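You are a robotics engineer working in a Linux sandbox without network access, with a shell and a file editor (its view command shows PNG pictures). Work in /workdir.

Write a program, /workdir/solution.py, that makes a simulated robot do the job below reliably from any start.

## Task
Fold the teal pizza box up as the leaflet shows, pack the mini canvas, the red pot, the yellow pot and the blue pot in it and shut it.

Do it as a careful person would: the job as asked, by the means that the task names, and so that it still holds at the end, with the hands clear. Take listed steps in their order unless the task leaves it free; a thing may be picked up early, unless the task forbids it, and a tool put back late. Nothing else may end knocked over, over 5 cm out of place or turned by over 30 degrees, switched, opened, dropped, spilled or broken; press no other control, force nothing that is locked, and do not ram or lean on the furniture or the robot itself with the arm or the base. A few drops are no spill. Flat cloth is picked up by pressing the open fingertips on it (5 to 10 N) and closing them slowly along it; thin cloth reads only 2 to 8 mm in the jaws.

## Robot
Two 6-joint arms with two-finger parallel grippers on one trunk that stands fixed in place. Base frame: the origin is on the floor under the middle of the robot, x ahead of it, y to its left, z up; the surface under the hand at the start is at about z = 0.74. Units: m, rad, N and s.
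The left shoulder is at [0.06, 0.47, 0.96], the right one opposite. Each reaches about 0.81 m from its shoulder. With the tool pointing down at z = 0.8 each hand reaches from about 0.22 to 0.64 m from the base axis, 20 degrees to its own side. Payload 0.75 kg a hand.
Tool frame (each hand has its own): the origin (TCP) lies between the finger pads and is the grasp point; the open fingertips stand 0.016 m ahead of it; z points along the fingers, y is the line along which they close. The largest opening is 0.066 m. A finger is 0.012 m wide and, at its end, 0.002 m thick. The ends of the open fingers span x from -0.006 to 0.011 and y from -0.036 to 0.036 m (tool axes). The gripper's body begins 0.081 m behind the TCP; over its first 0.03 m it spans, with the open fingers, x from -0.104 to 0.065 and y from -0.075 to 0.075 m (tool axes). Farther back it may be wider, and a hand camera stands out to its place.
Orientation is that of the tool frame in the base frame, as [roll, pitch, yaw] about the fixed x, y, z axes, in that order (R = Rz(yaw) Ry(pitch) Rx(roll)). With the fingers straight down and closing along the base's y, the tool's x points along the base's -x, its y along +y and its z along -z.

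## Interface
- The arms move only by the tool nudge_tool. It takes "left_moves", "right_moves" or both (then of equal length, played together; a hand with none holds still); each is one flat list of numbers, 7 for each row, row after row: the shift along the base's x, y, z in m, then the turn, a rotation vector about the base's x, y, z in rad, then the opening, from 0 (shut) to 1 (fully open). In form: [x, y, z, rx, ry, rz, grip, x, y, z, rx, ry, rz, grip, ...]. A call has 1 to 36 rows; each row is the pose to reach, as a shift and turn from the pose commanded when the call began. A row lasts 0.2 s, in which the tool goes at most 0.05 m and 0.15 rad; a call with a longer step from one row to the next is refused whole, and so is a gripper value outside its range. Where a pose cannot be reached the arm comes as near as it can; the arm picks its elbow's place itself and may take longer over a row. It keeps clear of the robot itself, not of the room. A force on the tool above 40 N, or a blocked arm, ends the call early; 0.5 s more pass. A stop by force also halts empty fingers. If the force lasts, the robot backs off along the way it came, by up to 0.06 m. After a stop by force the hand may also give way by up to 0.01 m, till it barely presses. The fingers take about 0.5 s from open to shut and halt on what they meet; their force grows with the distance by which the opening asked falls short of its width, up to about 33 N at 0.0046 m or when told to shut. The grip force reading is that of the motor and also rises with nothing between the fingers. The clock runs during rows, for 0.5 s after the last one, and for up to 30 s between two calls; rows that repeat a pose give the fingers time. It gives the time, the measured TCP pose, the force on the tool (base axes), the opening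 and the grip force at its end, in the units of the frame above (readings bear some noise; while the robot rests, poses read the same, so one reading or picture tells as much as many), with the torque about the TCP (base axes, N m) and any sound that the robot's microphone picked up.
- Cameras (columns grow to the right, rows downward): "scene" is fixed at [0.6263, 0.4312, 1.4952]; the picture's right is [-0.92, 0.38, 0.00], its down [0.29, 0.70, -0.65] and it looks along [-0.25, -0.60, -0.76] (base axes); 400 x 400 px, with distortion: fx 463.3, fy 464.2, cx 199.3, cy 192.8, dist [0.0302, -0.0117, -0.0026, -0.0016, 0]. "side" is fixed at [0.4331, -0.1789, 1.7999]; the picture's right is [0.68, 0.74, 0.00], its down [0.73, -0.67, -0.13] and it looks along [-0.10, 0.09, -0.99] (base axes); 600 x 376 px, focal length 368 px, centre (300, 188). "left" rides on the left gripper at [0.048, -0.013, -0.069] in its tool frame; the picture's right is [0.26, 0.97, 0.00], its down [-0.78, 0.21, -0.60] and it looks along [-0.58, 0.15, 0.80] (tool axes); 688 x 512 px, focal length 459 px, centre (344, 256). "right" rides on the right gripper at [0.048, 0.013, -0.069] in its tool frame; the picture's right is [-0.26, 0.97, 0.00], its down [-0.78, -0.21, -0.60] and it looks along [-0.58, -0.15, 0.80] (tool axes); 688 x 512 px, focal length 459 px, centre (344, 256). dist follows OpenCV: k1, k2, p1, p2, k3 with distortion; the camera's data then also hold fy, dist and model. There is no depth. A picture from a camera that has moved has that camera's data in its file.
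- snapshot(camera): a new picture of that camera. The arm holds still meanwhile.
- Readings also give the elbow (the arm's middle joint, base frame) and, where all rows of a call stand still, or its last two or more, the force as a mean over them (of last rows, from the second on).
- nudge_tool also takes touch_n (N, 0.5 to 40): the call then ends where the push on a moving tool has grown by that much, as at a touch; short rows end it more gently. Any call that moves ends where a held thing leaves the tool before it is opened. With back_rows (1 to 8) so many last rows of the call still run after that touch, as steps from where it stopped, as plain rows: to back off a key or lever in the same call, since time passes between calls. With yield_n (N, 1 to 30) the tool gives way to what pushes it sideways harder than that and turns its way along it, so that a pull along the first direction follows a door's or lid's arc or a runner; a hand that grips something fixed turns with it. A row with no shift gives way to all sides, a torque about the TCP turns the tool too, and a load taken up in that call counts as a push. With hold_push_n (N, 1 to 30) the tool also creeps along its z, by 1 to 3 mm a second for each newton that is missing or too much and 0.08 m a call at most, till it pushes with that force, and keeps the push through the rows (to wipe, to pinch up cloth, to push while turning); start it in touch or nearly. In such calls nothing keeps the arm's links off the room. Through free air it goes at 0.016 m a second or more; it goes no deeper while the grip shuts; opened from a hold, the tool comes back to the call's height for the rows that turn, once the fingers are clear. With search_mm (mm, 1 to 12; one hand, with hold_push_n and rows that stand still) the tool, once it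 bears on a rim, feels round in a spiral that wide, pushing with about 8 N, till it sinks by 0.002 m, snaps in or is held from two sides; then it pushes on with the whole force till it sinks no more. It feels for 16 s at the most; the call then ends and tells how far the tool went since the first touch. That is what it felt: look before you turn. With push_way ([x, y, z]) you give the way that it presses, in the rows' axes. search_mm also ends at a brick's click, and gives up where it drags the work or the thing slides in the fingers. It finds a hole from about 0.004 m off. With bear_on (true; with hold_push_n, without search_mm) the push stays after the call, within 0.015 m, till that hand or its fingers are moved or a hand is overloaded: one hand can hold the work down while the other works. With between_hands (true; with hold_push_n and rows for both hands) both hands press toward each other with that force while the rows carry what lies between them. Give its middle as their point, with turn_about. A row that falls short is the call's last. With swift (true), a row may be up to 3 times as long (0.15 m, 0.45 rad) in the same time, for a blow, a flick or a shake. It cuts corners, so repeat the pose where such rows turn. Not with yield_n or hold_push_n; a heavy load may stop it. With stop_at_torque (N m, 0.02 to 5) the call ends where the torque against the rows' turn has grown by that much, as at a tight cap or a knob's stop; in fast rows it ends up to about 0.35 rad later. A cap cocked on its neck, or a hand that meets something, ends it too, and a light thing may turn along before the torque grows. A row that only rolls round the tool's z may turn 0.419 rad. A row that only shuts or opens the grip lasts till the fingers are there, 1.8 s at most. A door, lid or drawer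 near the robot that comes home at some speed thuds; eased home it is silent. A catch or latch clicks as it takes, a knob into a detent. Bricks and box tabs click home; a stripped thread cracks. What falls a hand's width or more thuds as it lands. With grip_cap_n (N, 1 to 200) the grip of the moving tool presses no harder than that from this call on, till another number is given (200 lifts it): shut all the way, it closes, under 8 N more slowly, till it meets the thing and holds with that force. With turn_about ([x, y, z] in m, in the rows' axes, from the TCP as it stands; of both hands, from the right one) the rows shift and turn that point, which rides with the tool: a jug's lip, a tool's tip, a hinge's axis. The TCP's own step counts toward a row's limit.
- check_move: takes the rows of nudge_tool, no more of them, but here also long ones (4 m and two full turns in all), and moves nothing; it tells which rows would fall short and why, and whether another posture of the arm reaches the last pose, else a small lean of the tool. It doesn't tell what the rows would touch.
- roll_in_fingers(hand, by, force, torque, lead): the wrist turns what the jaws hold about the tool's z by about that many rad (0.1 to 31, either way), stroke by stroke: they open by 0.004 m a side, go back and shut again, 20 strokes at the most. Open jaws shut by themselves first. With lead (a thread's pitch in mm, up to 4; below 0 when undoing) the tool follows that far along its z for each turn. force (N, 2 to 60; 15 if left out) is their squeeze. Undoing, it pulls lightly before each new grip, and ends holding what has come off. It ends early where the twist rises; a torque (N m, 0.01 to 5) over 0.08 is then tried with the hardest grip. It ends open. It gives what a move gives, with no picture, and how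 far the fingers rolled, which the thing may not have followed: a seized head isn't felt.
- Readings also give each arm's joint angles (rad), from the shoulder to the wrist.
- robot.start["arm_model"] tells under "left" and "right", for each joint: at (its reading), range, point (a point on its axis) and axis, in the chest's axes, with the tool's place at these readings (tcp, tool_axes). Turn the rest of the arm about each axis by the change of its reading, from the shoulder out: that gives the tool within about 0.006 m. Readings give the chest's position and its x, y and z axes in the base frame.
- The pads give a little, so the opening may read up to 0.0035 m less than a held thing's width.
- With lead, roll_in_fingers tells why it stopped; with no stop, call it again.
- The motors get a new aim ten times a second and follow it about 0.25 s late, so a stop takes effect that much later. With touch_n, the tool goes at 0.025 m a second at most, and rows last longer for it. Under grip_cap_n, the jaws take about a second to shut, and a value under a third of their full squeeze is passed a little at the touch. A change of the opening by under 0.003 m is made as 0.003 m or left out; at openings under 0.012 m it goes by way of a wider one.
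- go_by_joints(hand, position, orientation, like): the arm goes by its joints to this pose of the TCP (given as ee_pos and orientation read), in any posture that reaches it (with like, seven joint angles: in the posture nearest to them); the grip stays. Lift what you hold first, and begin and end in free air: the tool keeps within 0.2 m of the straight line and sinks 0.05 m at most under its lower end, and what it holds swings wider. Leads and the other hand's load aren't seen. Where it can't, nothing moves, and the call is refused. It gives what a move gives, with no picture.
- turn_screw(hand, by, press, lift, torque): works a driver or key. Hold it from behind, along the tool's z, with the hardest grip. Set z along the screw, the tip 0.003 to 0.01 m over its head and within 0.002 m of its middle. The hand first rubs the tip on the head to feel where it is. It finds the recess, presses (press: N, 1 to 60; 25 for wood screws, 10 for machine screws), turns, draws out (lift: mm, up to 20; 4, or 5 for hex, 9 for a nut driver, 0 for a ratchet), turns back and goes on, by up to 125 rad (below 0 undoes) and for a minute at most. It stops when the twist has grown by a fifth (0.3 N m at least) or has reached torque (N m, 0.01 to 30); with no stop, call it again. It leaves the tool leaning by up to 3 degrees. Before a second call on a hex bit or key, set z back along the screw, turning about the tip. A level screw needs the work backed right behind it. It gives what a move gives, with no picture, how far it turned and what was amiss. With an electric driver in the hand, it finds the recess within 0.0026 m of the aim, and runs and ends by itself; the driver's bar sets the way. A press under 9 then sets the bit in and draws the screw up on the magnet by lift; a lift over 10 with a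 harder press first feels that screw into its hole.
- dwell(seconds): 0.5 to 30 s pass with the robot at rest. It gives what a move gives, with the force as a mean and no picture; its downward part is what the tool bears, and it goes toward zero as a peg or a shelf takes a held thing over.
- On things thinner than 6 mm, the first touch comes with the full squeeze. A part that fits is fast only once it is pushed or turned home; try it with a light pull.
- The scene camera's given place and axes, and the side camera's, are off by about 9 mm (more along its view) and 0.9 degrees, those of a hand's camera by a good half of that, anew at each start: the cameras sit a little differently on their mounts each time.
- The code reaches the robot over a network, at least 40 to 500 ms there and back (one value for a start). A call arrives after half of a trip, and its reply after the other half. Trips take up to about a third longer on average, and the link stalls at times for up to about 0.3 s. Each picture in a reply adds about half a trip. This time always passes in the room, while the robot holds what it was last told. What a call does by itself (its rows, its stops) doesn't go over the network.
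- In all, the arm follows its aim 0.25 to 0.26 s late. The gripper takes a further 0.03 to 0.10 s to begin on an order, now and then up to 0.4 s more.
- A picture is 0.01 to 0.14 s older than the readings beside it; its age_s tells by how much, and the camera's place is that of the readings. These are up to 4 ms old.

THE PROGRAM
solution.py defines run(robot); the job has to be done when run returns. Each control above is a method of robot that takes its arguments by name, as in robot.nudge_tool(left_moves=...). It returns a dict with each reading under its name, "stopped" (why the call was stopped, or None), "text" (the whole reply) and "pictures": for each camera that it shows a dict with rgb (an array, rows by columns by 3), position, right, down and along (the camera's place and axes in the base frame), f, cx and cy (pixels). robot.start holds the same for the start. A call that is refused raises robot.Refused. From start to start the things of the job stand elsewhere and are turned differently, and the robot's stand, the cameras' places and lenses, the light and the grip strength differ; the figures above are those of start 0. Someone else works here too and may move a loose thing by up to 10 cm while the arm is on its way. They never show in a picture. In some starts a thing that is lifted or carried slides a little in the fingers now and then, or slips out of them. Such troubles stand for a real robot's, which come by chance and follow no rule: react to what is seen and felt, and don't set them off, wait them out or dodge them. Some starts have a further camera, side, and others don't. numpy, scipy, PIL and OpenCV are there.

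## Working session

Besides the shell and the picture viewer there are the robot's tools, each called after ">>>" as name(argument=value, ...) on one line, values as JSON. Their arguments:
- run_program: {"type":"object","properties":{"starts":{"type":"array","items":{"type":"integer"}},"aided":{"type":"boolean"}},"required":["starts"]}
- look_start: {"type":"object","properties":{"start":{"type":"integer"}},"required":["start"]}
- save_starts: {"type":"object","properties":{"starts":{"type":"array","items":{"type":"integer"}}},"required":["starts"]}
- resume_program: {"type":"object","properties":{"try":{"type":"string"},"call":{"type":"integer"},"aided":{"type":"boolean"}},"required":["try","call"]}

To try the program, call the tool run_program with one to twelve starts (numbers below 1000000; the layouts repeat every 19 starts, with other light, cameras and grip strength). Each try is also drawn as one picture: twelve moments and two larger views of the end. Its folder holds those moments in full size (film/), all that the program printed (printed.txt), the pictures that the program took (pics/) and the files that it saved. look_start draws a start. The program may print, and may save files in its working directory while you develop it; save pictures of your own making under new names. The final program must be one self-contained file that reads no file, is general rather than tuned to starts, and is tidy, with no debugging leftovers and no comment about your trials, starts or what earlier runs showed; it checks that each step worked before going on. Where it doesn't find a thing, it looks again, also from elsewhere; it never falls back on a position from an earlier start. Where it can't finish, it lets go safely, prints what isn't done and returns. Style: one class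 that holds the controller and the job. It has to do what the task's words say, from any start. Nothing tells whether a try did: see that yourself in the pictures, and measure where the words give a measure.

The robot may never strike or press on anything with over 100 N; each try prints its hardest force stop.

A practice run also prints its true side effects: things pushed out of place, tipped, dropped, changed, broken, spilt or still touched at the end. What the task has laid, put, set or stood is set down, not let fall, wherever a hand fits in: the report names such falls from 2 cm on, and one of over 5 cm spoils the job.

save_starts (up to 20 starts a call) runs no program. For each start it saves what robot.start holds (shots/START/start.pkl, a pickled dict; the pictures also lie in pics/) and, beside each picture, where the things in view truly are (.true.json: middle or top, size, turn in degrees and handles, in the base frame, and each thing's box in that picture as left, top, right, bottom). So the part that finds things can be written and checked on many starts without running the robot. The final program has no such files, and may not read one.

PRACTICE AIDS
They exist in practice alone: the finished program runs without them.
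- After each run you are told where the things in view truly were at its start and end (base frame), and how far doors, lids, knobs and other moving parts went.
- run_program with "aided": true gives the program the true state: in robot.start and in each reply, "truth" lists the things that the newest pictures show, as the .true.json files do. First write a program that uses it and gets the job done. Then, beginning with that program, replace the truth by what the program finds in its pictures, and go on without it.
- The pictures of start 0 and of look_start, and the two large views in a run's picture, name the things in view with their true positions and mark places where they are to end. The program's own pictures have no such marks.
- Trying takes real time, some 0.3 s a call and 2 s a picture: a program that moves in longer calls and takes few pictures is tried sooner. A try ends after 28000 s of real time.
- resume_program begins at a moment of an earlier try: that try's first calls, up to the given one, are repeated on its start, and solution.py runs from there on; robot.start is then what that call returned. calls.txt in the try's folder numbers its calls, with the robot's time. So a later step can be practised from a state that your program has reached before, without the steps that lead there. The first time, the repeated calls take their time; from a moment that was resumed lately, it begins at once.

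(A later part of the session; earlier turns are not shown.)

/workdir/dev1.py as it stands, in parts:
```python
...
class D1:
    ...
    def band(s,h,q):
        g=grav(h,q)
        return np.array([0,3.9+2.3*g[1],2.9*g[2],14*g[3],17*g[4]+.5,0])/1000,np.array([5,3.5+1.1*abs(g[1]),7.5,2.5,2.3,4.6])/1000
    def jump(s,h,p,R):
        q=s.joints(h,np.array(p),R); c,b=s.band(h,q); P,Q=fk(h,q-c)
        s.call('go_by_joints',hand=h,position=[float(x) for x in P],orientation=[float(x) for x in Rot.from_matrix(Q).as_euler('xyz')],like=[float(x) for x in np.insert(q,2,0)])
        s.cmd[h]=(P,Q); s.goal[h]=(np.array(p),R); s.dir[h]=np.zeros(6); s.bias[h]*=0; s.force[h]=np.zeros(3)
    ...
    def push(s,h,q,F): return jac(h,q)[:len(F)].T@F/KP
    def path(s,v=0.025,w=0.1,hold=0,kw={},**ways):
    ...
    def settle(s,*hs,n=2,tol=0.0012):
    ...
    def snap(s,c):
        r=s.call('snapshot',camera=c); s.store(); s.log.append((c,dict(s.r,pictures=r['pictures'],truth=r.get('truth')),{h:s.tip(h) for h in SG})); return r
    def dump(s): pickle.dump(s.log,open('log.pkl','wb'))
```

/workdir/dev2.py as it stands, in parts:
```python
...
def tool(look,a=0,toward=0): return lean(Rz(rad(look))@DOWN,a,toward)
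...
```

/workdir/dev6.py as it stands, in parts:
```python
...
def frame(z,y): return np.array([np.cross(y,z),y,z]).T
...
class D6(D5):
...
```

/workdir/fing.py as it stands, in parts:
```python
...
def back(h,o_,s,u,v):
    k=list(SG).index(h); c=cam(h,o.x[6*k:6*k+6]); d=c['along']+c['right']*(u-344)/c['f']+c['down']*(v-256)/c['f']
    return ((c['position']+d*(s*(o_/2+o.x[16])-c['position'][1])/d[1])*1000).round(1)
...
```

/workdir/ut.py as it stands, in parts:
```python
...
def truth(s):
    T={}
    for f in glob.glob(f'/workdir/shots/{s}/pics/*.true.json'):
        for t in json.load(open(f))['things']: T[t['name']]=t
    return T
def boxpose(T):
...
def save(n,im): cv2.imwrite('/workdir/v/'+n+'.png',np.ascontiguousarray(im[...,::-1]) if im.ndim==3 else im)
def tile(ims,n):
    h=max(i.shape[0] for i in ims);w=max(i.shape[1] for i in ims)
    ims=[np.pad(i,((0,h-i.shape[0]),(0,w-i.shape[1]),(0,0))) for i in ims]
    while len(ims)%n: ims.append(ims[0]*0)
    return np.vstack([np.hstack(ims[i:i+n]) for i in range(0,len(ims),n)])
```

View /workdir/v/a.png

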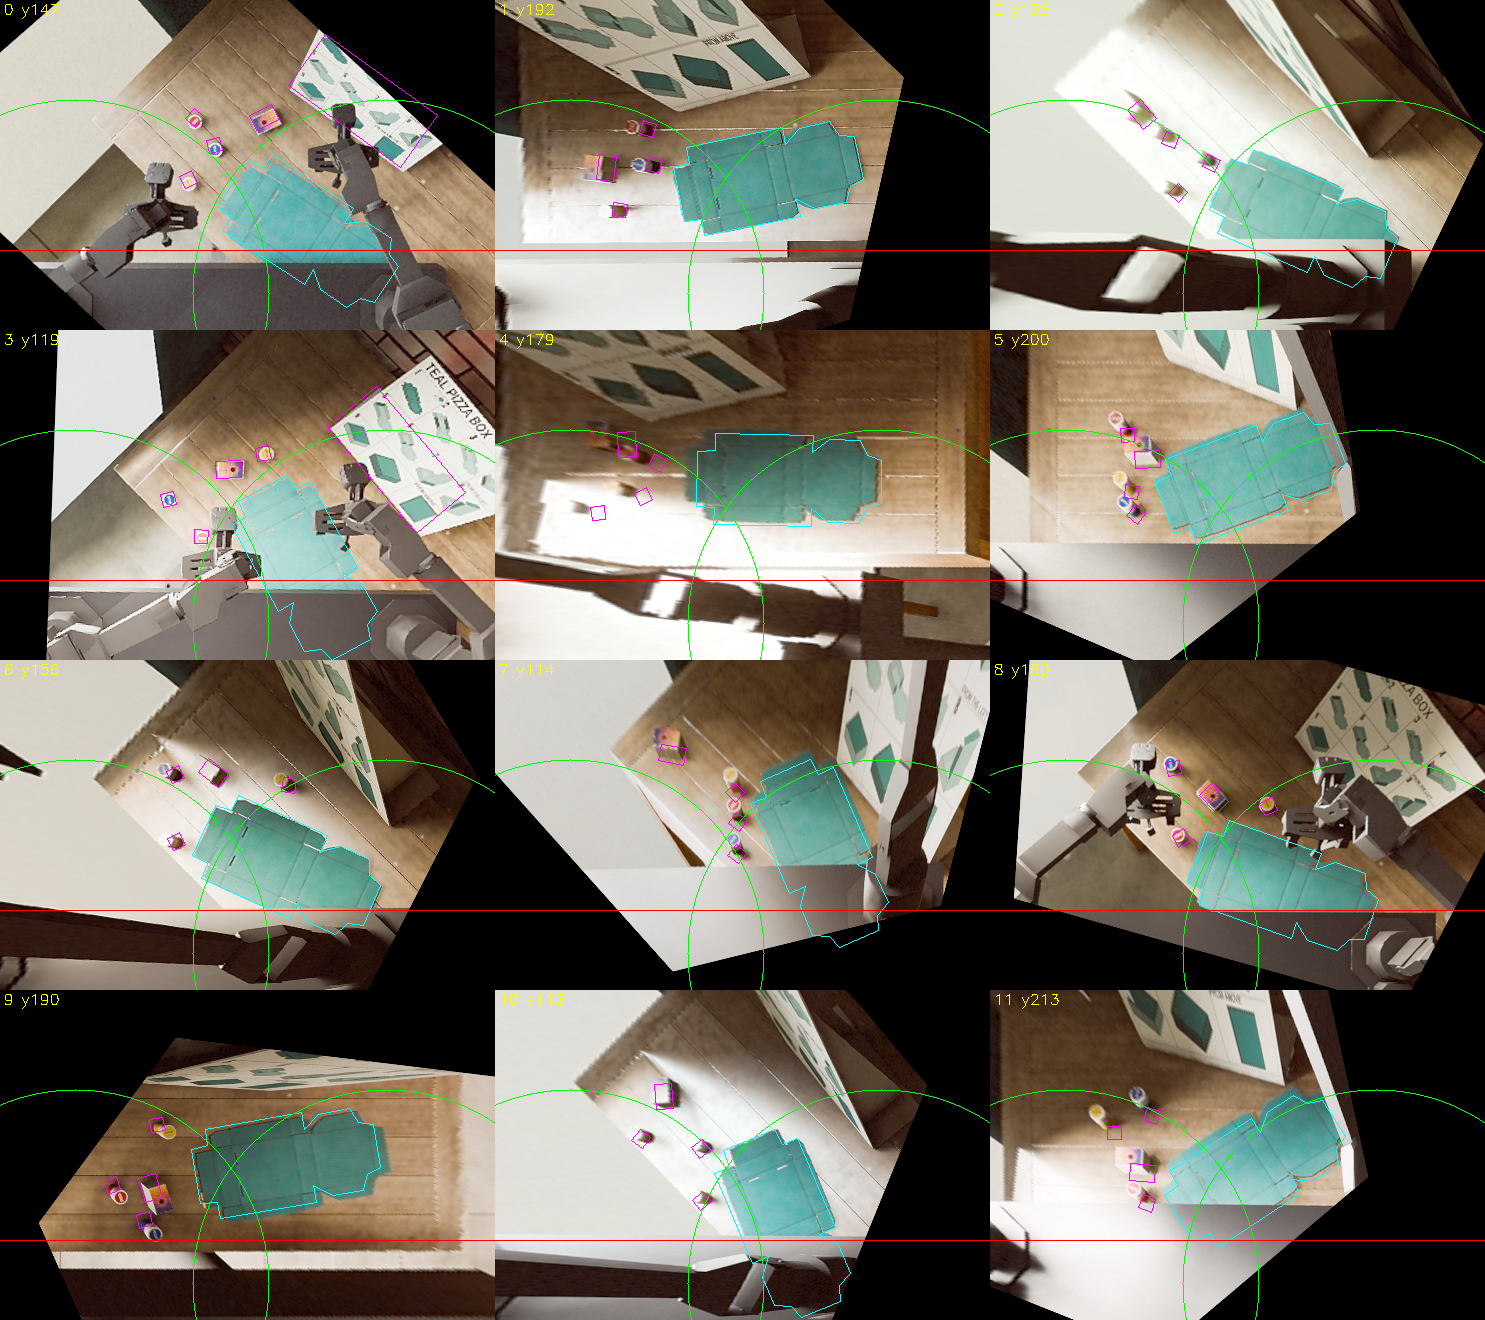

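View /workdir/v/b.png

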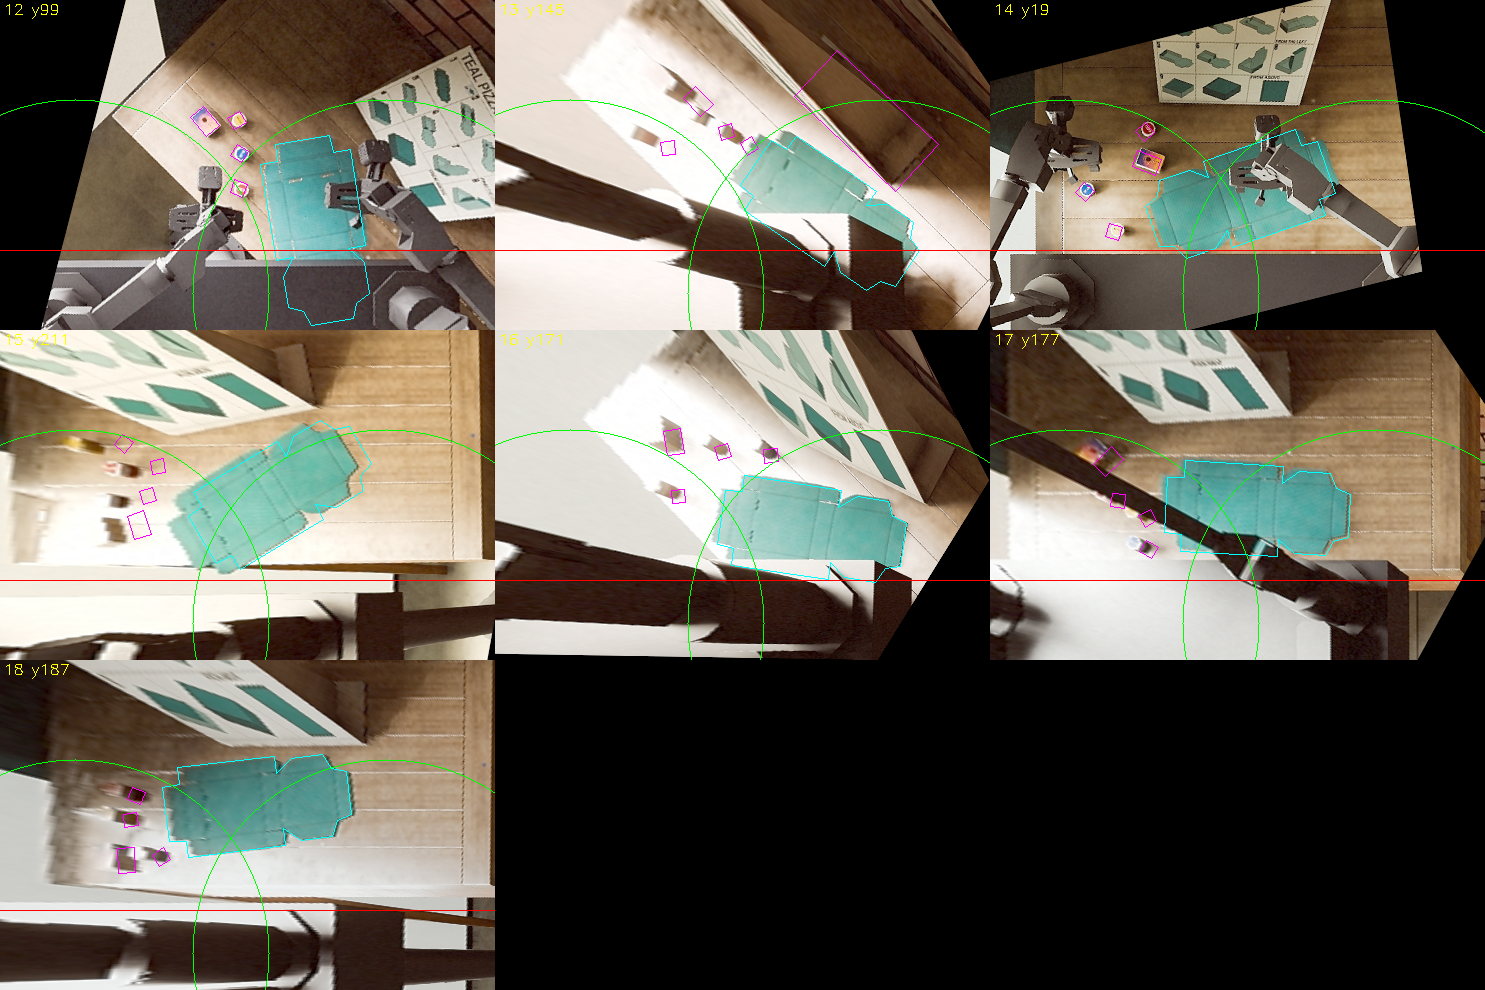

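```bash
cd /workdir; cat > solution.py <<'E'
import sys; sys.path.insert(0,'/workdir')
from dev6 import *
from ut import boxpose
def run(robot):
    s=D6(robot); s.fix()
    s.jump('left',[.3,.3,.98],tool(0))
    def stroke(x,y,d,N,h='right',n=2):
        s.fix(); R=tool(90); p=s.W((x,y,0))[0]; d=np.array([*d,0])/1000
        s.jump(h,p+Z*.06,R); s.path(**{h:(p+Z*.012,R,0)}); s.settle(h,n=1)
        s.path(**{h:[(p+Z*.005,R,0,-2*Z),(p+Z*.0035,R,0,-N*Z)]},v=.006)
        print('stroke',x,y,d,N); s.sh('down',h)
        for i in range(1,n+1):
            s.path(**{h:(p+Z*.0035+d*i/n,R,0,-N*Z+.5*N*d/np.linalg.norm(d))},v=.012); s.sh('drag',h)
        s.path(**{h:(p+d+Z*.008,R,0)}); s.up(h,60); s.sh('up',h)
    stroke(0,230,(80,0),8)
    stroke(0,230,(-80,0),4)
    stroke(0,338,(60,0),6)
    stroke(105,245,(-50,0),6)
    stroke(0,-175,(-60,0),6)
    stroke(0,-175,(60,0),3)
E
```

```text
(no output)
```

>>> run_program(starts=[17], aided=true)

```text
start 17: the program crashed; ended at 38 s after 33 calls; force stops 0; side effects: none; picture: runs/061_start17/film.png
truly, at the start (base frame, m): teal pizza box middle [0.408, -0.032, 0.741], turned 177.0 degrees; mini canvas middle [0.551, 0.341, 0.749], turned -136.0 degrees; teal pizza box inside top [0.408, -0.034, 0.743], turned 177.0 degrees; red pot middle [0.433, 0.311, 0.75], turned -96.0 degrees; yellow pot middle [0.379, 0.222, 0.75], turned -60.0 degrees; blue pot middle [0.285, 0.218, 0.75], turned -122.0 degrees; teal pizza box right side middle [0.296, -0.026, 0.741], turned to 0.0 degrees (shut 90.0, open 0.0); teal pizza box right back ear middle [0.289, -0.142, 0.741], turned to 0.0 degrees (shut 90.0, open 0.0); teal pizza box right front ear middle [0.303, 0.091, 0.741], turned to -0.0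 degrees (shut 90.0, open 0.0); teal pizza box back wall middle [0.401, -0.15, 0.741], turned to -0.0 degrees (shut 90.0, open 0.0); teal pizza box front wall middle [0.415, 0.085, 0.741], turned to -0.0 degrees (shut 90.0, open 0.0); teal pizza box wall top middle [0.416, 0.113, 0.741], turned to -0.0 degrees (shut 90.0, open 0.0); teal pizza box inner wall middle [0.418, 0.142, 0.741], turned to 0.0 degrees (shut 90.0, open 0.0); teal pizza box right lid wing middle [0.292, -0.259, 0.741], turned to 0.0 degrees (shut 90.0, open 0.0); teal pizza box left side middle [0.52, -0.039, 0.741], turned to 0.0 degrees (shut 90.0, open 0.0); teal pizza box lid middle [0.394, -0.261, 0.741], turned to 0.0 degrees (shut 90.0, open 0.0)
truly, at the end (base frame, m): teal pizza box middle [0.438, -0.045, 0.742], turned 177.0 degrees; mini canvas middle [0.551, 0.341, 0.749], turned -136.0 degrees; teal pizza box inside top [0.438, -0.047, 0.743], turned 177.0 degrees; red pot middle [0.433, 0.311, 0.75], turned -96.0 degrees; yellow pot middle [0.379, 0.222, 0.75], turned -60.0 degrees; blue pot middle [0.285, 0.218, 0.75], turned -122.0 degrees; teal pizza box right lid wing middle [0.325, -0.273, 0.742], turned to -0.0 degrees (shut 90.0, open 0.0); teal pizza box lid middle [0.427, -0.274, 0.742], turned to 0.0 degrees (shut 90.0, open 0.0); teal pizza box right back ear middle [0.321, -0.157, 0.742], turned to 0.0 degrees (shut 90.0, open 0.0); teal pizza box lid flap middle [0.422, -0.382, 0.742], turned to 0.1 degrees (shut 90.0, open 0.0); teal pizza box back wall middle [0.433, -0.162, 0.742], turned to -0.0 degrees (shut 90.0, open 0.0); teal pizza box left lid wing middle [0.529, -0.283, 0.742], turned to 0.1 degrees (shut 90.0, open 0.0); teal pizza box right side middle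 [0.326, -0.04, 0.742], turned to 0.1 degrees (shut 90.0, open 0.0); teal pizza box left back ear middle [0.544, -0.167, 0.742], turned to 0.0 degrees (shut 90.0, open 0.0); teal pizza box left side middle [0.55, -0.051, 0.742], turned to 0.0 degrees (shut 90.0, open 0.0); teal pizza box inner wall middle [0.447, 0.129, 0.742], turned to 0.0 degrees (shut 90.0, open 0.0)
truly, parts that move: teal pizza box right side turns from 90 (shut) to 0 (open) degrees: 0 at the start, 0 to 0.1 on the way, 0.1 at the end; teal pizza box right back ear turns from 90 (shut) to 0 (open) degrees: 0 at the start, 0 to 0 on the way, 0 at the end; teal pizza box right front ear turns from 90 (shut) to 0 (open) degrees: -0 at the start, -0 to 0.2 on the way, 0.2 at the end; teal pizza box back wall turns from 90 (shut) to 0 (open) degrees: -0 at the start, -0 to -0 on the way, -0 at the end; teal pizza box front wall turns from 90 (shut) to 0 (open) degrees: -0 at the start, -0 to -0 on the way, -0 at the end; teal pizza box wall top turns from 90 (shut) to 0 (open) degrees: -0 at the start, -0 to -0 on the way, 0 at the end; teal pizza box inner wall turns from 90 (shut) to 0 (open) degrees: 0 at the start, 0 to 0 on the way, 0 at the end; teal pizza box right lid wing turns from 90 (shut) to 0 (open) degrees: 0 at the start, -0.1 to 0.2 on the way, -0 at the end
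stroke 0 230 [0.08 0.   0.  ] 8
5 down r[  1 232   4] e[1 2 0] o0/23 | 408,-32,741 177 t0 
6 drag r[  0 231   4] e[-5  3  1] o0/24 | 437,-34,742 -179 t0 
7 drag r[ -5 232   4] e[-6  5  0] o0/24 | 461,-36,742 -176 t0 
9 up r[  0 231  57] e[-1  4 -3] o0/24 | 461,-36,742 -176 t0 
stroke 0 230 [-0.08  0.    0.  ] 4
13 down r[  0 231   3] e[0 1 0] o0/24 | 461,-36,741 -176 t0 
14 drag r[ 18 229   4] e[ 3 -2  0] o0/24 | 448,-34,742 -179 t0 
15 drag r[ 34 229   4] e[ 4 -3  1] o0/23 | 435,-35,742 178 t0 
17 up r[ 27 231  58] e[ 2 -1 -2] o0/23 | 434,-35,742 177 t0 
stroke 0 338 [0.06 0.   0.  ] 6
21 down r[  1 339   4] e[1 1 0] o0/24 | 434,-35,742 177 t0 
22 drag r[  6 338   3] e[-2  0  0] o0/24 | 448,-35,741 -179 t0 
23 drag r[  3 339   3] e[-2  2  0] o0/24 | 457,-36,741 -176 t0 
25 up r[  5 340  59] e[ 0  3 -1] o0/24 | 458,-36,742 -176 t0 
stroke 105 245 [-0.05  0.    0.  ] 6
29 down r[105 246   4] e[0 1 1] o0/23 | 458,-36,742 -176 t0 
30 drag r[106 247   5] e[ 2 -2  1] o0/23 | 449,-39,741 -180 t0 
31 drag r[110 247   4] e[ 4 -2  1] o0/24 | 439,-45,741 177 t0 
33 up r[106 248  60] e[ 1 -1  0] o0/24 | 438,-45,742 177 t0 
Traceback (most recent call last):
  File "solution.py", line 19, in run
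    stroke(0,-175,(-60,0),6)
    ~~~~~~^^^^^^^^^^^^^^^^^^
  File "solution.py", line 9, in stroke
    s.jump(h,p+Z*.06,R); s.path(**{h:(p+Z*.012,R,0)}); s.settle(h,n=1)
    ~~~~~~^^^^^^^^^^^^^
  File "/workdir/dev1.py", line 36, in jump
    q=s.joints(h,np.array(p),R); c,b=s.band(h,q); P,Q=fk(h,q-c)
  File "/workdir/dev1.py", line 29, in joints
    assert q is not None,('unreachable',h,p)
           ^^^^^^^^^^^^^
AssertionError: ('unreachable', 'right', array([0.4472, 0.1298, 0.8   ]))
```

```bash
cd /workdir
cat > solution.py <<'E'
import sys; sys.path.insert(0,'/workdir')
from dev6 import *
from ut import boxpose
def run(robot):
    s=D6(robot); s.fix()
    def twist(a,b,yaw,N,d=(0,0),n=2):
        s.fix(); R={'left':tool(-20),'right':tool(20)}; P={'left':s.W((*a,0))[0],'right':s.W((*b,0))[0]}; c=(P['left']+P['right'])/2
        for h in SG: s.jump(h,P[h]+Z*.06,R[h])
        s.path(**{h:(P[h]+Z*.012,R[h],0) for h in SG}); s.settle(*SG,n=1)
        s.path(**{h:[(P[h]+Z*.005,R[h],0,-2*Z),(P[h]+Z*.0035,R[h],0,-N*Z)] for h in SG},v=.006)
        print('twist',a,b,yaw,N); s.sh('down',*SG)
        at=lambda h,t:c+Rz(rad(yaw*t))@(P[h]-c)+np.array([*d,0])*t/1000+Z*.0035
        def u(h,t): v=at(h,t+.01)-at(h,t); return v/np.linalg.norm(v)
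        for i in range(n):
            s.path(**{h:[(at(h,t),R[h],0,-N*Z+.5*N*u(h,t)) for t in np.linspace(i/n,(i+1)/n,4)[1:]] for h in SG},v=.012); s.sh('drag',*SG)
        s.path(**{h:[(at(h,1)+Z*.005,R[h],0),(at(h,1)+Z*.06,R[h],0)] for h in SG}); s.sh('up',*SG)
    twist((0,-175),(0,117),-25,8)
    twist((60,-120),(-112,118),25,8)
    twist((0,-60),(0,230),-20,8,(20,0))
E
```

```text
(no output)
```

>>> run_program(starts=[17], aided=true)

```text
start 17: the program crashed; ended at 28 s after 22 calls; force stops 0; side effects: kit box is still touched; kit box lid is still touched; picture: runs/062_start17/film.png
truly, at the start (base frame, m): teal pizza box middle [0.408, -0.032, 0.741], turned 177.0 degrees; mini canvas middle [0.551, 0.341, 0.749], turned -136.0 degrees; teal pizza box inside top [0.408, -0.034, 0.743], turned 177.0 degrees; red pot middle [0.433, 0.311, 0.75], turned -96.0 degrees; yellow pot middle [0.379, 0.222, 0.75], turned -60.0 degrees; blue pot middle [0.285, 0.218, 0.75], turned -122.0 degrees; teal pizza box right side middle [0.296, -0.026, 0.741], turned to 0.0 degrees (shut 90.0, open 0.0); teal pizza box right back ear middle [0.289, -0.142, 0.741], turned to 0.0 degrees (shut 90.0, open 0.0); teal pizza box right front ear middle [0.303, 0.091, 0.741], turned to -0.0 degrees (shut 90.0, open 0.0); teal pizza box back wall middle [0.401, -0.15, 0.741], turned to -0.0 degrees (shut 90.0, open 0.0); teal pizza box front wall middle [0.415, 0.085, 0.741], turned to -0.0 degrees (shut 90.0, open 0.0); teal pizza box wall top middle [0.416, 0.113, 0.741], turned to -0.0 degrees (shut 90.0, open 0.0); teal pizza box inner wall middle [0.418, 0.142, 0.741], turned to 0.0 degrees (shut 90.0, open 0.0); teal pizza box right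 lid wing middle [0.292, -0.259, 0.741], turned to 0.0 degrees (shut 90.0, open 0.0); teal pizza box left side middle [0.52, -0.039, 0.741], turned to 0.0 degrees (shut 90.0, open 0.0); teal pizza box lid middle [0.394, -0.261, 0.741], turned to 0.0 degrees (shut 90.0, open 0.0)
truly, at the end (base frame, m): teal pizza box middle [0.409, -0.037, 0.741], turned 175.0 degrees; mini canvas middle [0.551, 0.341, 0.749], turned -136.0 degrees; teal pizza box inside top [0.408, -0.039, 0.743], turned 175.0 degrees; red pot middle [0.433, 0.311, 0.75], turned -96.0 degrees; yellow pot middle [0.379, 0.222, 0.75], turned -60.0 degrees; blue pot middle [0.285, 0.218, 0.75], turned -122.0 degrees; teal pizza box lid middle [0.388, -0.265, 0.741], turned to 0.0 degrees (shut 90.0, open 0.0); teal pizza box front wall middle [0.419, 0.08, 0.742], turned to 0.1 degrees (shut 90.0, open 0.0); teal pizza box wall top middle [0.422, 0.109, 0.742], turned to 0.1 degrees (shut 90.0, open 0.0); teal pizza box right lid wing middle [0.286, -0.26, 0.742], turned to 0.3 degrees (shut 90.0, open 0.0); teal pizza box left front ear middle [0.531, 0.07, 0.742], turned to 0.1 degrees (shut 90.0, open 0.0); teal pizza box lid flap middle [0.379, -0.372, 0.742], turned to 0.3 degrees (shut 90.0, open 0.0); teal pizza box left side middle [0.52, -0.047, 0.742], turned to 0.3 degrees (shut 90.0, open 0.0); teal pizza box inner wall middle [0.424, 0.137, 0.742], turned to 0.1 degrees (shut 90.0, open 0.0); teal pizza box back wall middle [0.398, -0.154, 0.741], turned to -0.0 degrees (shut 90.0, open 0.0); teal pizza box left lid wing middle [0.489, -0.278, 0.742], turned to 0.3 degrees (shut 90.0, open 0.0)
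truly, parts that move: teal pizza box right side turns from 90 (shut) to 0 (open) degrees: 0 at the start, 0 to 0.2 on the way, 0.2 at the end; teal pizza box right back ear turns from 90 (shut) to 0 (open) degrees: 0 at the start, 0 to 0.2 on the way, 0.2 at the end; teal pizza box right front ear turns from 90 (shut) to 0 (open) degrees: -0 at the start, -0 to 0.1 on the way, 0.1 at the end; teal pizza box back wall turns from 90 (shut) to 0 (open) degrees: -0 at the start, -0 to 0.1 on the way, -0 at the end; teal pizza box front wall turns from 90 (shut) to 0 (open) degrees: -0 at the start, -0 to 0.1 on the way, 0.1 at the end; teal pizza box wall top turns from 90 (shut) to 0 (open) degrees: -0 at the start, -0.1 to 0.1 on the way, 0.1 at the end; teal pizza box inner wall turns from 90 (shut) to 0 (open) degrees: 0 at the start, 0 to 0.1 on the way, 0.1 at the end; teal pizza box right lid wing turns from 90 (shut) to 0 (open) degrees: 0 at the start, 0 to 0.3 on the way, 0.3 at the end
twist (0, -175) (0, 117) -25 8
5 down l[   1 -176    4] e[ 1 -1  0] o0/23 r[  2 118   4] e[2 1 0] o0/22 | 408,-32,741 177 t0 
6 drag l[ -11 -178    4] e[-7 -6  0] o0/24 r[ 17 115   4] e[13 -8  0] o0/23 | 402,-27,741 166 t0 
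7 drag l[ -20 -178    3] e[-6 -4  0] o0/23 r[ 24 116   5] e[13 -8  1] o0/22 | 396,-26,741 157 t0 
8 up l[ -16 -176   62] e[-1 -3 -1] o0/24 r[ 14 117  62] e[ 4 -2 -1] o0/22 | 396,-27,741 157 t0 
twist (60, -120) (-112, 118) 25 8
13 down l[  62 -122    3] e[ 2 -2  0] o0/23 r[-110  119    4] e[2 1 0] o0/22 | 396,-27,741 157 t0 
14 drag l[  70 -115    3] e[11 15  0] o0/24 r[-115  118    3] e[-5  2  0] o0/22 | 392,-38,741 171 t0 
15 drag l[  74 -114    3] e[13 17  0] o0/24 r[-119  114    2] e[-2 -1 -1] o0/22 | 390,-42,741 -178 t0 
16 up l[  58 -121   63] e[1 3 0] o0/24 r[-117  117   62] e[-1  1 -1] o0/22 | 390,-41,742 -178 t0 
twist (0, -60) (0, 230) -20 8
21 down l[  1 -62   3] e[ 1 -2  0] o0/24 r[  1 231   4] e[1 1 0] o0/22 | 390,-41,741 -178 t0 
22 drag l[-23 -67   4] e[-15 -10   0] o0/23 r[ 13 229   4] e[ 6 -6  1] o0/23 | 409,-37,741 175 t0 
Traceback (most recent call last):
  File "solution.py", line 19, in run
    twist((0,-60),(0,230),-20,8,(20,0))
    ~~~~~^^^^^^^^^^^^^^^^^^^^^^^^^^^^^^
  File "solution.py", line 15, in twist
    s.path(**{h:[(at(h,t),R[h],0,-N*Z+.5*N*u(h,t)) for t in np.linspace(i/n,(i+1)/n,4)[1:]] for h in SG},v=.012); s.sh('drag',*SG)
    ~~~~~~^^^^^^^^^^^^^^^^^^^^^^^^^^^^^^^^^^^^^^^^^^^^^^^^^^^^^^^^^^^^^^^^^^^^^^^^^^^^^^^^^^^^^^^^^^^^^^^^^^^^^^
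  File "/workdir/dev1.py", line 72, in path
    q=s.joints(h,p0+(p-p0)*i/n,Rv(r*i/n)@R0); d=np.clip(s.dir[h]+(q-q0)/0.001,-1,1)
  File "/workdir/dev1.py", line 30, in joints
    q=q-x[:6]; assert (q>LO).all() and (q<HI).all(),('limit',h,p,q)
                      ^^^^^^^^^^^^^^^^^^^^^^^^^^^^^
AssertionError: ('limit', 'left', array([0.4578, 0.012 , 0.7435]), array([0.8279, 1.292 , 0.3652, 0.0769, 1.4656, 0.4841]))
```

```bash
cd /workdir
python3 fing.py; python3 - <<'E'
import sys; sys.path.insert(0,'/workdir')
from ut import *
st,log=pickle.load(open('/workdir/runs/003_start17/log.pkl','rb'))
S=[l for l in log if l[0]=='snap']
print(len(S),[l[1] for l in S])
L=[l[2]['pictures'][l[1]] for l in S if l[1]=='left']; R=[l[2]['pictures'][l[1]] for l in S if l[1]=='right']
print({k:(v if k!='rgb' else v.shape) for k,v in L[0].items()})
print({k:(v if k!='rgb' else v.shape) for k,v in st['pictures']['scene'].items()})
g=lambda im:(255*(im/255)**0.6).astype(np.uint8)
save('a',tile([g(L[3]['rgb']),g(R[3]['rgb'])],2))
E
```

```text
left [ 0.0475 -0.0127 -0.0698] [ 0.255   0.967  -0.0006 -0.7768  0.2046 -0.5958 -0.5758  0.1525  0.8032] 458.8
right [ 0.0477  0.0121 -0.0704] [-0.2554  0.9668 -0.0013 -0.7764 -0.2059 -0.5958 -0.5762 -0.1513  0.8032] 458.8
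[-6.9013  1.117   4.8544 -7.1932 -1.9743 -6.4193  2.6013 -0.9728  7.3456 -2.5216  7.565   6.9602  8.6014 -1.0054 12.5516 12.3633 -0.0071] [ 0.4  0.1 -1.1 -0.8 -0.8  0.6 -0.4 -1.4  0.6 -0.3 -0.9  0.6  0.2  0.3 -0.4  1.7  1.1 -0.   1.  -0.7  0.1  0.4 -0.1  0.1 -0.1  1.4 -0.2 -0.4 -0.5 -1.6 -0.8 -0.   0.6
  1.9 -0.9 -0.8 -0.  -3.   0.1  0.9  1.9  1.3  0.1 -0.4 -0.3  1.6 -0.1  0.   0.1 -2.6  0.1  3.8]
far edge [-12.4  32.9 -37.1] [ -7.7 -32.9 -39.8] [ -9.3 -32.9 -31. ] [ -4.5  32.9 -39.1]
near edge [ 18.2  32.9 -28.8] [ 23.2  16.5 -45.8] [ 16.5  32.9 -33.4] [ 34.6  16.5 -52.1] [ 31.5 -16.5 -55.3] [ 15.5 -16.5 -37.5]
0.016 [7.7492 0.1612] [0.1306]
0 [11.2214  6.8615] [0.2896]
-0.02 [15.5616 15.2369] [0.7443]
-0.04 [19.9018 23.6124] [1.2057]
72 ['left', 'left', 'left', 'left', 'left', 'left', 'left', 'left', 'left', 'left', 'left', 'left', 'left', 'left', 'left', 'left', 'left', 'left', 'left', 'left', 'left', 'left', 'left', 'left', 'left', 'left', 'left', 'left', 'left', 'left', 'left', 'left', 'left', 'left', 'left', 'right', 'right', 'right', 'right', 'right', 'right', 'right', 'right', 'right', 'right', 'right', 'right', 'right', 'right', 'right', 'right', 'right', 'right', 'right', 'right', 'right', 'right', 'right', 'right', 'right', 'right', 'right', 'right', 'right', 'right', 'right', 'right', 'right', 'right', 'right', 'scene', 'side']
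{'position': array([0.4139, 0.184 , 0.8863]), 'right': array([ 0.8229, -0.532 ,  0.1995]), 'down': array([-0.5283, -0.5871,  0.6133]), 'along': array([-0.2091, -0.6101, -0.7642]), 'f': 458.8, 'cx': 344.0, 'cy': 256.0, 'age_s': 0.088, 'rgb': (512, 688, 3)}
{'position': array([ 0.1526, -0.7119,  1.4014]), 'right': array([ 0.9042, -0.4271,  0.    ]), 'down': array([-0.2713, -0.5745, -0.7722]), 'along': array([ 0.3298,  0.6983, -0.6353]), 'f': 419.3, 'cx': 199.3, 'cy': 192.8, 'fy': 420.2, 'dist': array([ 0.0302, -0.0117, -0.0026, -0.0016,  0.    ]), 'model': 'radial', 'age_s': 0.086, 'rgb': (400, 400, 3)}
```

View /workdir/v/a.png

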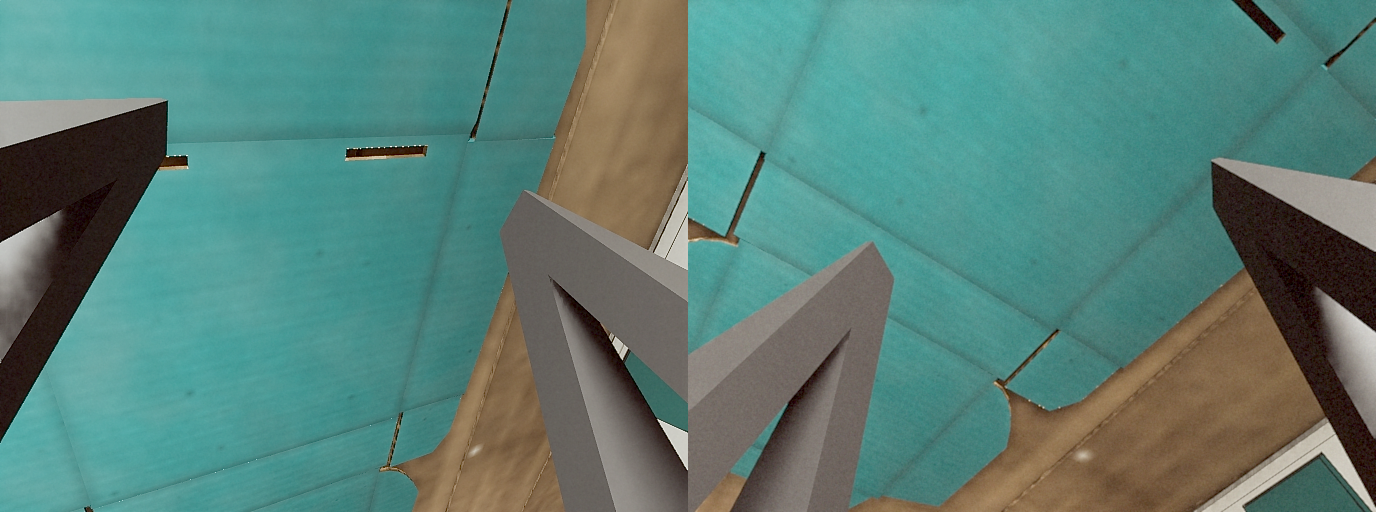

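```bash
mkdir -p /workdir/src; cd /workdir/src; cat > a_head.py <<'E'
"""Fold a pizza box from its flat blank, pack a canvas and three pots in it and shut it.

Lengths are in mm, forces in N and angles in degrees; only the arms' joint angles are in rad.
Poses are 4 x 4 matrices. The box frame lies under the middle of the base panel, with y toward
the lid. The tip frame has the tool's axes and lies midway between the ends of the fingers.

One Kalman filter holds the errors of the arms and cameras, the pose of the box and the angles
of its creases. Every picture updates it by fitting the edges of a jointed model of the blank.
"""
import re
from collections import namedtuple
from types import SimpleNamespace

import cv2
import numpy as np
from scipy.spatial.transform import Rotation

X, Y, Z = np.eye(3)
TABLE = 740.0


# ------------------------------------------------------------------------------- geometry

def shift(vector):
    """Translation by a vector, or by each of an array of vectors."""
    vector = np.asarray(vector, float)
    pose = np.tile(np.eye(4), vector.shape[:-1] + (1, 1))
    pose[..., :3, 3] = vector
    return pose


def spin(axis, angle=1.0):
    """Rotation about an axis by an angle, or by a rotation vector; takes arrays too."""
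    vector = np.asarray(angle, float)[..., None] * axis
    pose = shift(np.zeros(vector.shape))
    turns = Rotation.from_rotvec(vector.reshape(-1, 3), degrees=True)
    pose[..., :3, :3] = turns.as_matrix().reshape(vector.shape + (3,))
    return pose


def rigid(six):
    """Pose from a shift and a rotation vector."""
    return shift(six[..., :3]) @ spin(six[..., 3:])


def about(point, axis, angle):
    """Rotation about a line through a point."""
    return shift(point) @ spin(axis, angle) @ shift(-np.asarray(point, float))


def carry(pose, points):
    """Points moved by a pose. An array of poses gives one set of points for each."""
    moved = np.asarray(points, float) @ np.swapaxes(pose[..., :3, :3], -1, -2)
    return moved + (pose[:3, 3] if pose.ndim == 2 else pose[..., None, :3, 3])


def difference(start, end):
    """Shift and rotation vector that lead from one pose to another, in the outer axes."""
    turn = Rotation.from_matrix(end[:3, :3] @ start[:3, :3].T).as_rotvec(degrees=True)
    return end[:3, 3] - start[:3, 3], turn


def between(start, end, part):
    """The pose so far along the straight way from one pose to another."""
    offset, turn = difference(start, end)
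    return shift(start[:3, 3] + offset * part) @ spin(turn, part) @ shift(-start[:3, 3]) @ start


def sin(angle):
    return np.sin(np.radians(angle))


def cos(angle):
    return np.cos(np.radians(angle))


def heading(angle):
    """Level unit vector that points this way."""
    return np.array([cos(angle), sin(angle), 0.0])


def bearing(vector):
    """The way a vector points, seen from above."""
    return np.degrees(np.arctan2(vector[1], vector[0]))


def wrap(angle):
    return (angle + 180) % 360 - 180


def length(vectors):
    return np.linalg.norm(vectors, axis=-1)


def tool(look, lean=0.0, behind=0.0):
    """Fingers down, the camera looking along `look`, the wrist leaning toward `behind`."""
    return spin(np.cross(Z, heading(behind)), lean) @ spin(Z, look) @ spin(Y, 180)


# ------------------------------------------------------------------------------- the robot

SIDE = {'left': -1, 'right': 1}
OTHER = {'left': 'right', 'right': 'left'}
SHOULDER = {hand: np.array([60.0, -470.0 * side, 960.0]) for hand, side in SIDE.items()}
UPPER_ARM, ELBOW_BEND, FOREARM, WRIST_TO_TCP = 305.8, 0.1956, 300.1, 199.8
JOINT_LOW = np.array([-3.05, -1.81, 0.25, -3.05, 0.05, -3.05])
JOINT_HIGH = np.array([3.05, 1.22, 3.10, 3.05, 2.19, 3.05])
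JOINT_STIFFNESS = np.array([43, 265, 227, 10, 37, 10]) * 1000.0
OPEN = 66.0
TIP = shift((3.6, 0.0, 13.5))
CAMERA_MOUNT = {
    hand: np.array([[-0.2556 * side, -0.7757, -0.5768, 48.0],
                    [0.9668, -0.2050 * side, -0.1527 * side, 12.6 * side],
                    [0.0, -0.5968, 0.8024, -70.0],
                    [0.0, 0.0, 0.0, 1.0]]) for hand, side in SIDE.items()}
# Outline of one finger as its camera sees it, in the tip frame, y counted outward from its pad.
FINGER = np.array([(14.5, 20.4, -45), (4.7, 1.6, 0), (4.8, 0, 0), (-4.8, 0, 0), (-12.4, 0, -45)])

# A waypoint: pose of the tip frame, opening (None keeps it) and the wrench to exert there.
Aim = namedtuple('Aim', 'pose opening wrench', defaults=(None, np.zeros(6)))


def arm_frames(hand, joints):
    """The frames of the six joints and of the TCP; takes an array of postures too."""
    side, q = SIDE[hand], np.moveaxis(np.degrees(joints), -1, 0)
    bend = np.degrees(ELBOW_BEND)
    frames = [shift(SHOULDER[hand]) @ spin(Z, side * q[0])]
    for link in (spin(Y, q[1] + bend), shift(UPPER_ARM * Z) @ spin(Y, q[2] - bend),
                 shift(FOREARM * Z) @ spin(Z, side * q[3]), spin(Y, q[4]), spin(Z, side * q[5]),
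                 shift(WRIST_TO_TCP * Z)):
        frames.append(frames[-1] @ link)
    return frames


def arm_joints(hand, tcp):
    """The elbow-up posture for a pose of the TCP, or None if it lies too far away."""
    side = SIDE[hand]
    wrist = tcp[:3, 3] - WRIST_TO_TCP * tcp[:3, 2] - SHOULDER[hand]
    fold = (wrist @ wrist - UPPER_ARM ** 2 - FOREARM ** 2) / (2 * UPPER_ARM * FOREARM)
    if fold > 1:
        return None
    swing, elbow = np.arctan2(wrist[1], wrist[0]), np.arccos(fold)
    upper = (np.arctan2(length(wrist[:2]), wrist[2])
             - np.arctan2(FOREARM * np.sin(elbow), UPPER_ARM + FOREARM * fold))
    rest = (spin(Z, np.degrees(swing)) @ spin(Y, np.degrees(upper + elbow))).T @ tcp
    return np.array([side * swing, upper - ELBOW_BEND, elbow + ELBOW_BEND,
                     side * np.arctan2(rest[1, 2], rest[0, 2]), np.arccos(min(rest[2, 2], 1)),
                     side * np.arctan2(rest[2, 1], -rest[2, 0])])


def joint_lag(hand, joints, wrench=np.zeros(6)):
    """How far the joints trail their command under gravity and a wrench on the TCP,
    and how much further friction holds them back."""
    frames = arm_frames(hand, joints)
    axes = np.array([frame[:3, k] for frame, k in zip(frames, (2, 1, 1, 2, 1, 2))])
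    axes *= np.array([SIDE[hand], 1, 1, SIDE[hand], 1, SIDE[hand]])[:, None]
    origins = np.array([frame[:3, 3] for frame in frames[:6]])
    shoulder, elbow, wrist = origins[1:4]

    def torque(point, force):
        return (np.cross(point - origins, force) * axes).sum(1)

    weight = (torque(0.3 * shoulder + 0.7 * elbow, -7.8 * Z) * (np.arange(6) <= 1)
              + torque((elbow + wrist) / 2, -6.9 * Z) * (np.arange(6) <= 2)
              + torque(wrist + 80 * frames[5][:3, 2], -7.8 * Z)) / 1000
    sag = (np.array([0, 3.9, 0, 0, 0.5, 0]) + np.array([0, 2.3, 2.9, 14, 17, 0]) * weight) / 1000
    give = (torque(frames[6][:3, 3], wrench[:3]) + axes @ wrench[3:]) / JOINT_STIFFNESS
    friction = np.array([5, 3.5 + 1.1 * abs(weight[1]), 7.5, 2.5, 2.3, 4.6]) / 1000
    return give - sag, friction


def finger_outline(opening, side):
    """Corners of one finger's outline in the tip frame."""
    return (FINGER + Y * opening / 2) * (1, side, 1)


# ------------------------------------------------------------------------------- the blank

# A panel turns about the line through `hinge`, lifting the edge that lies `outward` of it.
Panel = namedtuple('Panel', 'parent hinge outward outline')
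HALF_CARD = 1.4
SIDE_HINGE, EAR_HINGE, END_HINGE, WALL, ROOF, WING_HINGE, LID = 86.5, 88.3, 91.5, 51.3, 6.9, 82.0, 173.1


def blank_panels():
    """The panels of the flat blank in the box frame, each after the one it hangs on."""
    def both(half):
        return half + [(-x, y) for x, y in reversed(half)]

    panels = {
        'base': Panel(None, None, None, both([(86.5, -91.5), (86.5, 91.5)])),
        'front wall': Panel('base', -91.5 * Y, -Y, both([(87.8, -142.5), (87.8, -91.5)])),
        'wall top': Panel('front wall', -142.5 * Y, -Y, both([(83.5, -149.4), (83.5, -142.5)])),
        'inner wall': Panel('wall top', -149.4 * Y, -Y, both(
            [(30, -199), (31, -201.7), (63, -201.7), (64, -199), (81, -199), (83.4, -149.4)])),
        'back wall': Panel('base', 91.5 * Y, Y, both([(86.5, 91.5), (86.5, 142.8)])),
        'lid': Panel('back wall', 142.8 * Y, Y, both([(82.3, 142.8), (82.3, 315.9)])),
        'flap': Panel('lid', 315.9 * Y, Y, both([(77.5, 315.9), (65.5, 358)]))}
    side = [(86.5, -88.3), (137.8, -88.3), (137.8, 88.3), (86.5, 88.3)]
    ear = [(89.5, 88.3), (136, 88.3), (136, 127.5), (126, 148), (89.5, 148)]
    wing = [(82.3, 150.5), (90, 152), (100, 158.5), (108, 168), (125, 198.5), (125, 293), (82.3, 312)]
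    for name, x in (('left', -1), ('right', 1)):
        panels[f'{name} side'] = Panel('base', SIDE_HINGE * x * X, x * X, np.multiply(side, (x, 1)))
        panels[f'{name} wing'] = Panel('lid', WING_HINGE * x * X, x * X, np.multiply(wing, (x, 1)))
        for end, y in (('front', -1), ('back', 1)):
            panels[f'{name} {end} ear'] = Panel(f'{name} side', EAR_HINGE * y * Y, y * Y,
                                                np.multiply(ear, (x, y)))
    return panels


PANELS = blank_panels()
SLOTS = [np.multiply([(29, -86.5), (65.7, -86.5), (65.7, -82), (29, -82)], (x, 1)) for x in (-1, 1)]
CHART_CORNER, CHART_SCALE = np.array([-150, -215]), 4


def blank_chart():
    """Raster of the flat blank that holds each panel's number, and -1 where there is no card."""
    chart = np.full((590 * CHART_SCALE, 300 * CHART_SCALE), -1, np.int16)
    shapes = [(k, panel.outline) for k, panel in enumerate(PANELS.values())]
    for number, outline in shapes + [(-1, slot) for slot in SLOTS]:
        cv2.fillPoly(chart, [np.int32(np.round((outline - CHART_CORNER) * CHART_SCALE))], number)
    return chart


CHART = blank_chart()


def panel_at(points):
    """Number of the panel at points of the flat blank."""
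    cells = np.clip((points[..., :2] - CHART_CORNER) * CHART_SCALE + 0.5, 0, np.flip(CHART.shape) - 1)
    return CHART[cells[..., 1].astype(int), cells[..., 0].astype(int)]


def blank_edges(spacing):
    """Points along all edges of the panels, with their outward normals and panel numbers."""
    rings = [(k, np.array(panel.outline, float), 1) for k, panel in enumerate(PANELS.values())]
    rows = []
    for number, ring, sense in rings + [(0, slot, -1) for slot in SLOTS]:
        sense *= np.sign(cv2.contourArea(np.float32(ring), oriented=True))
        for start, end in zip(ring, np.roll(ring, -1, 0)):
            count = round(length(end - start) / spacing)
            normal = sense * np.cross([*(end - start), 0], Z) / length(end - start)
            rows += [(*(start + (end - start) * (k + 0.5) / count), 0, *normal, number)
                     for k in range(count)]
    rows = np.array(rows)
    points, normals = rows[:, :3], rows[:, 3:6]
    return SimpleNamespace(points=points, normals=normals, panel=rows[:, 6].astype(int),
                           cut=panel_at(points + normals) < 0)


def blank_dots(spacing):
    """An even grid of points on the flat blank, with their panel numbers."""
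    x, y = np.mgrid[-135:136:spacing, -195:356:spacing].reshape(2, -1)
    points = np.c_[x, y, 0 * x].astype(float)
    points = points[panel_at(points) >= 0]
    return SimpleNamespace(points=points, panel=panel_at(points))


def blank_rings(spacing):
    """Each panel's outline with corners added, so that it can be drawn from close by."""
    rings = []
    for panel in PANELS.values():
        ring = np.c_[panel.outline, np.zeros(len(panel.outline))]
        rings.append(np.vstack([np.linspace(start, end, int(length(end - start) / spacing) + 1, False)
                                for start, end in zip(ring, np.roll(ring, -1, 0))]))
    return rings


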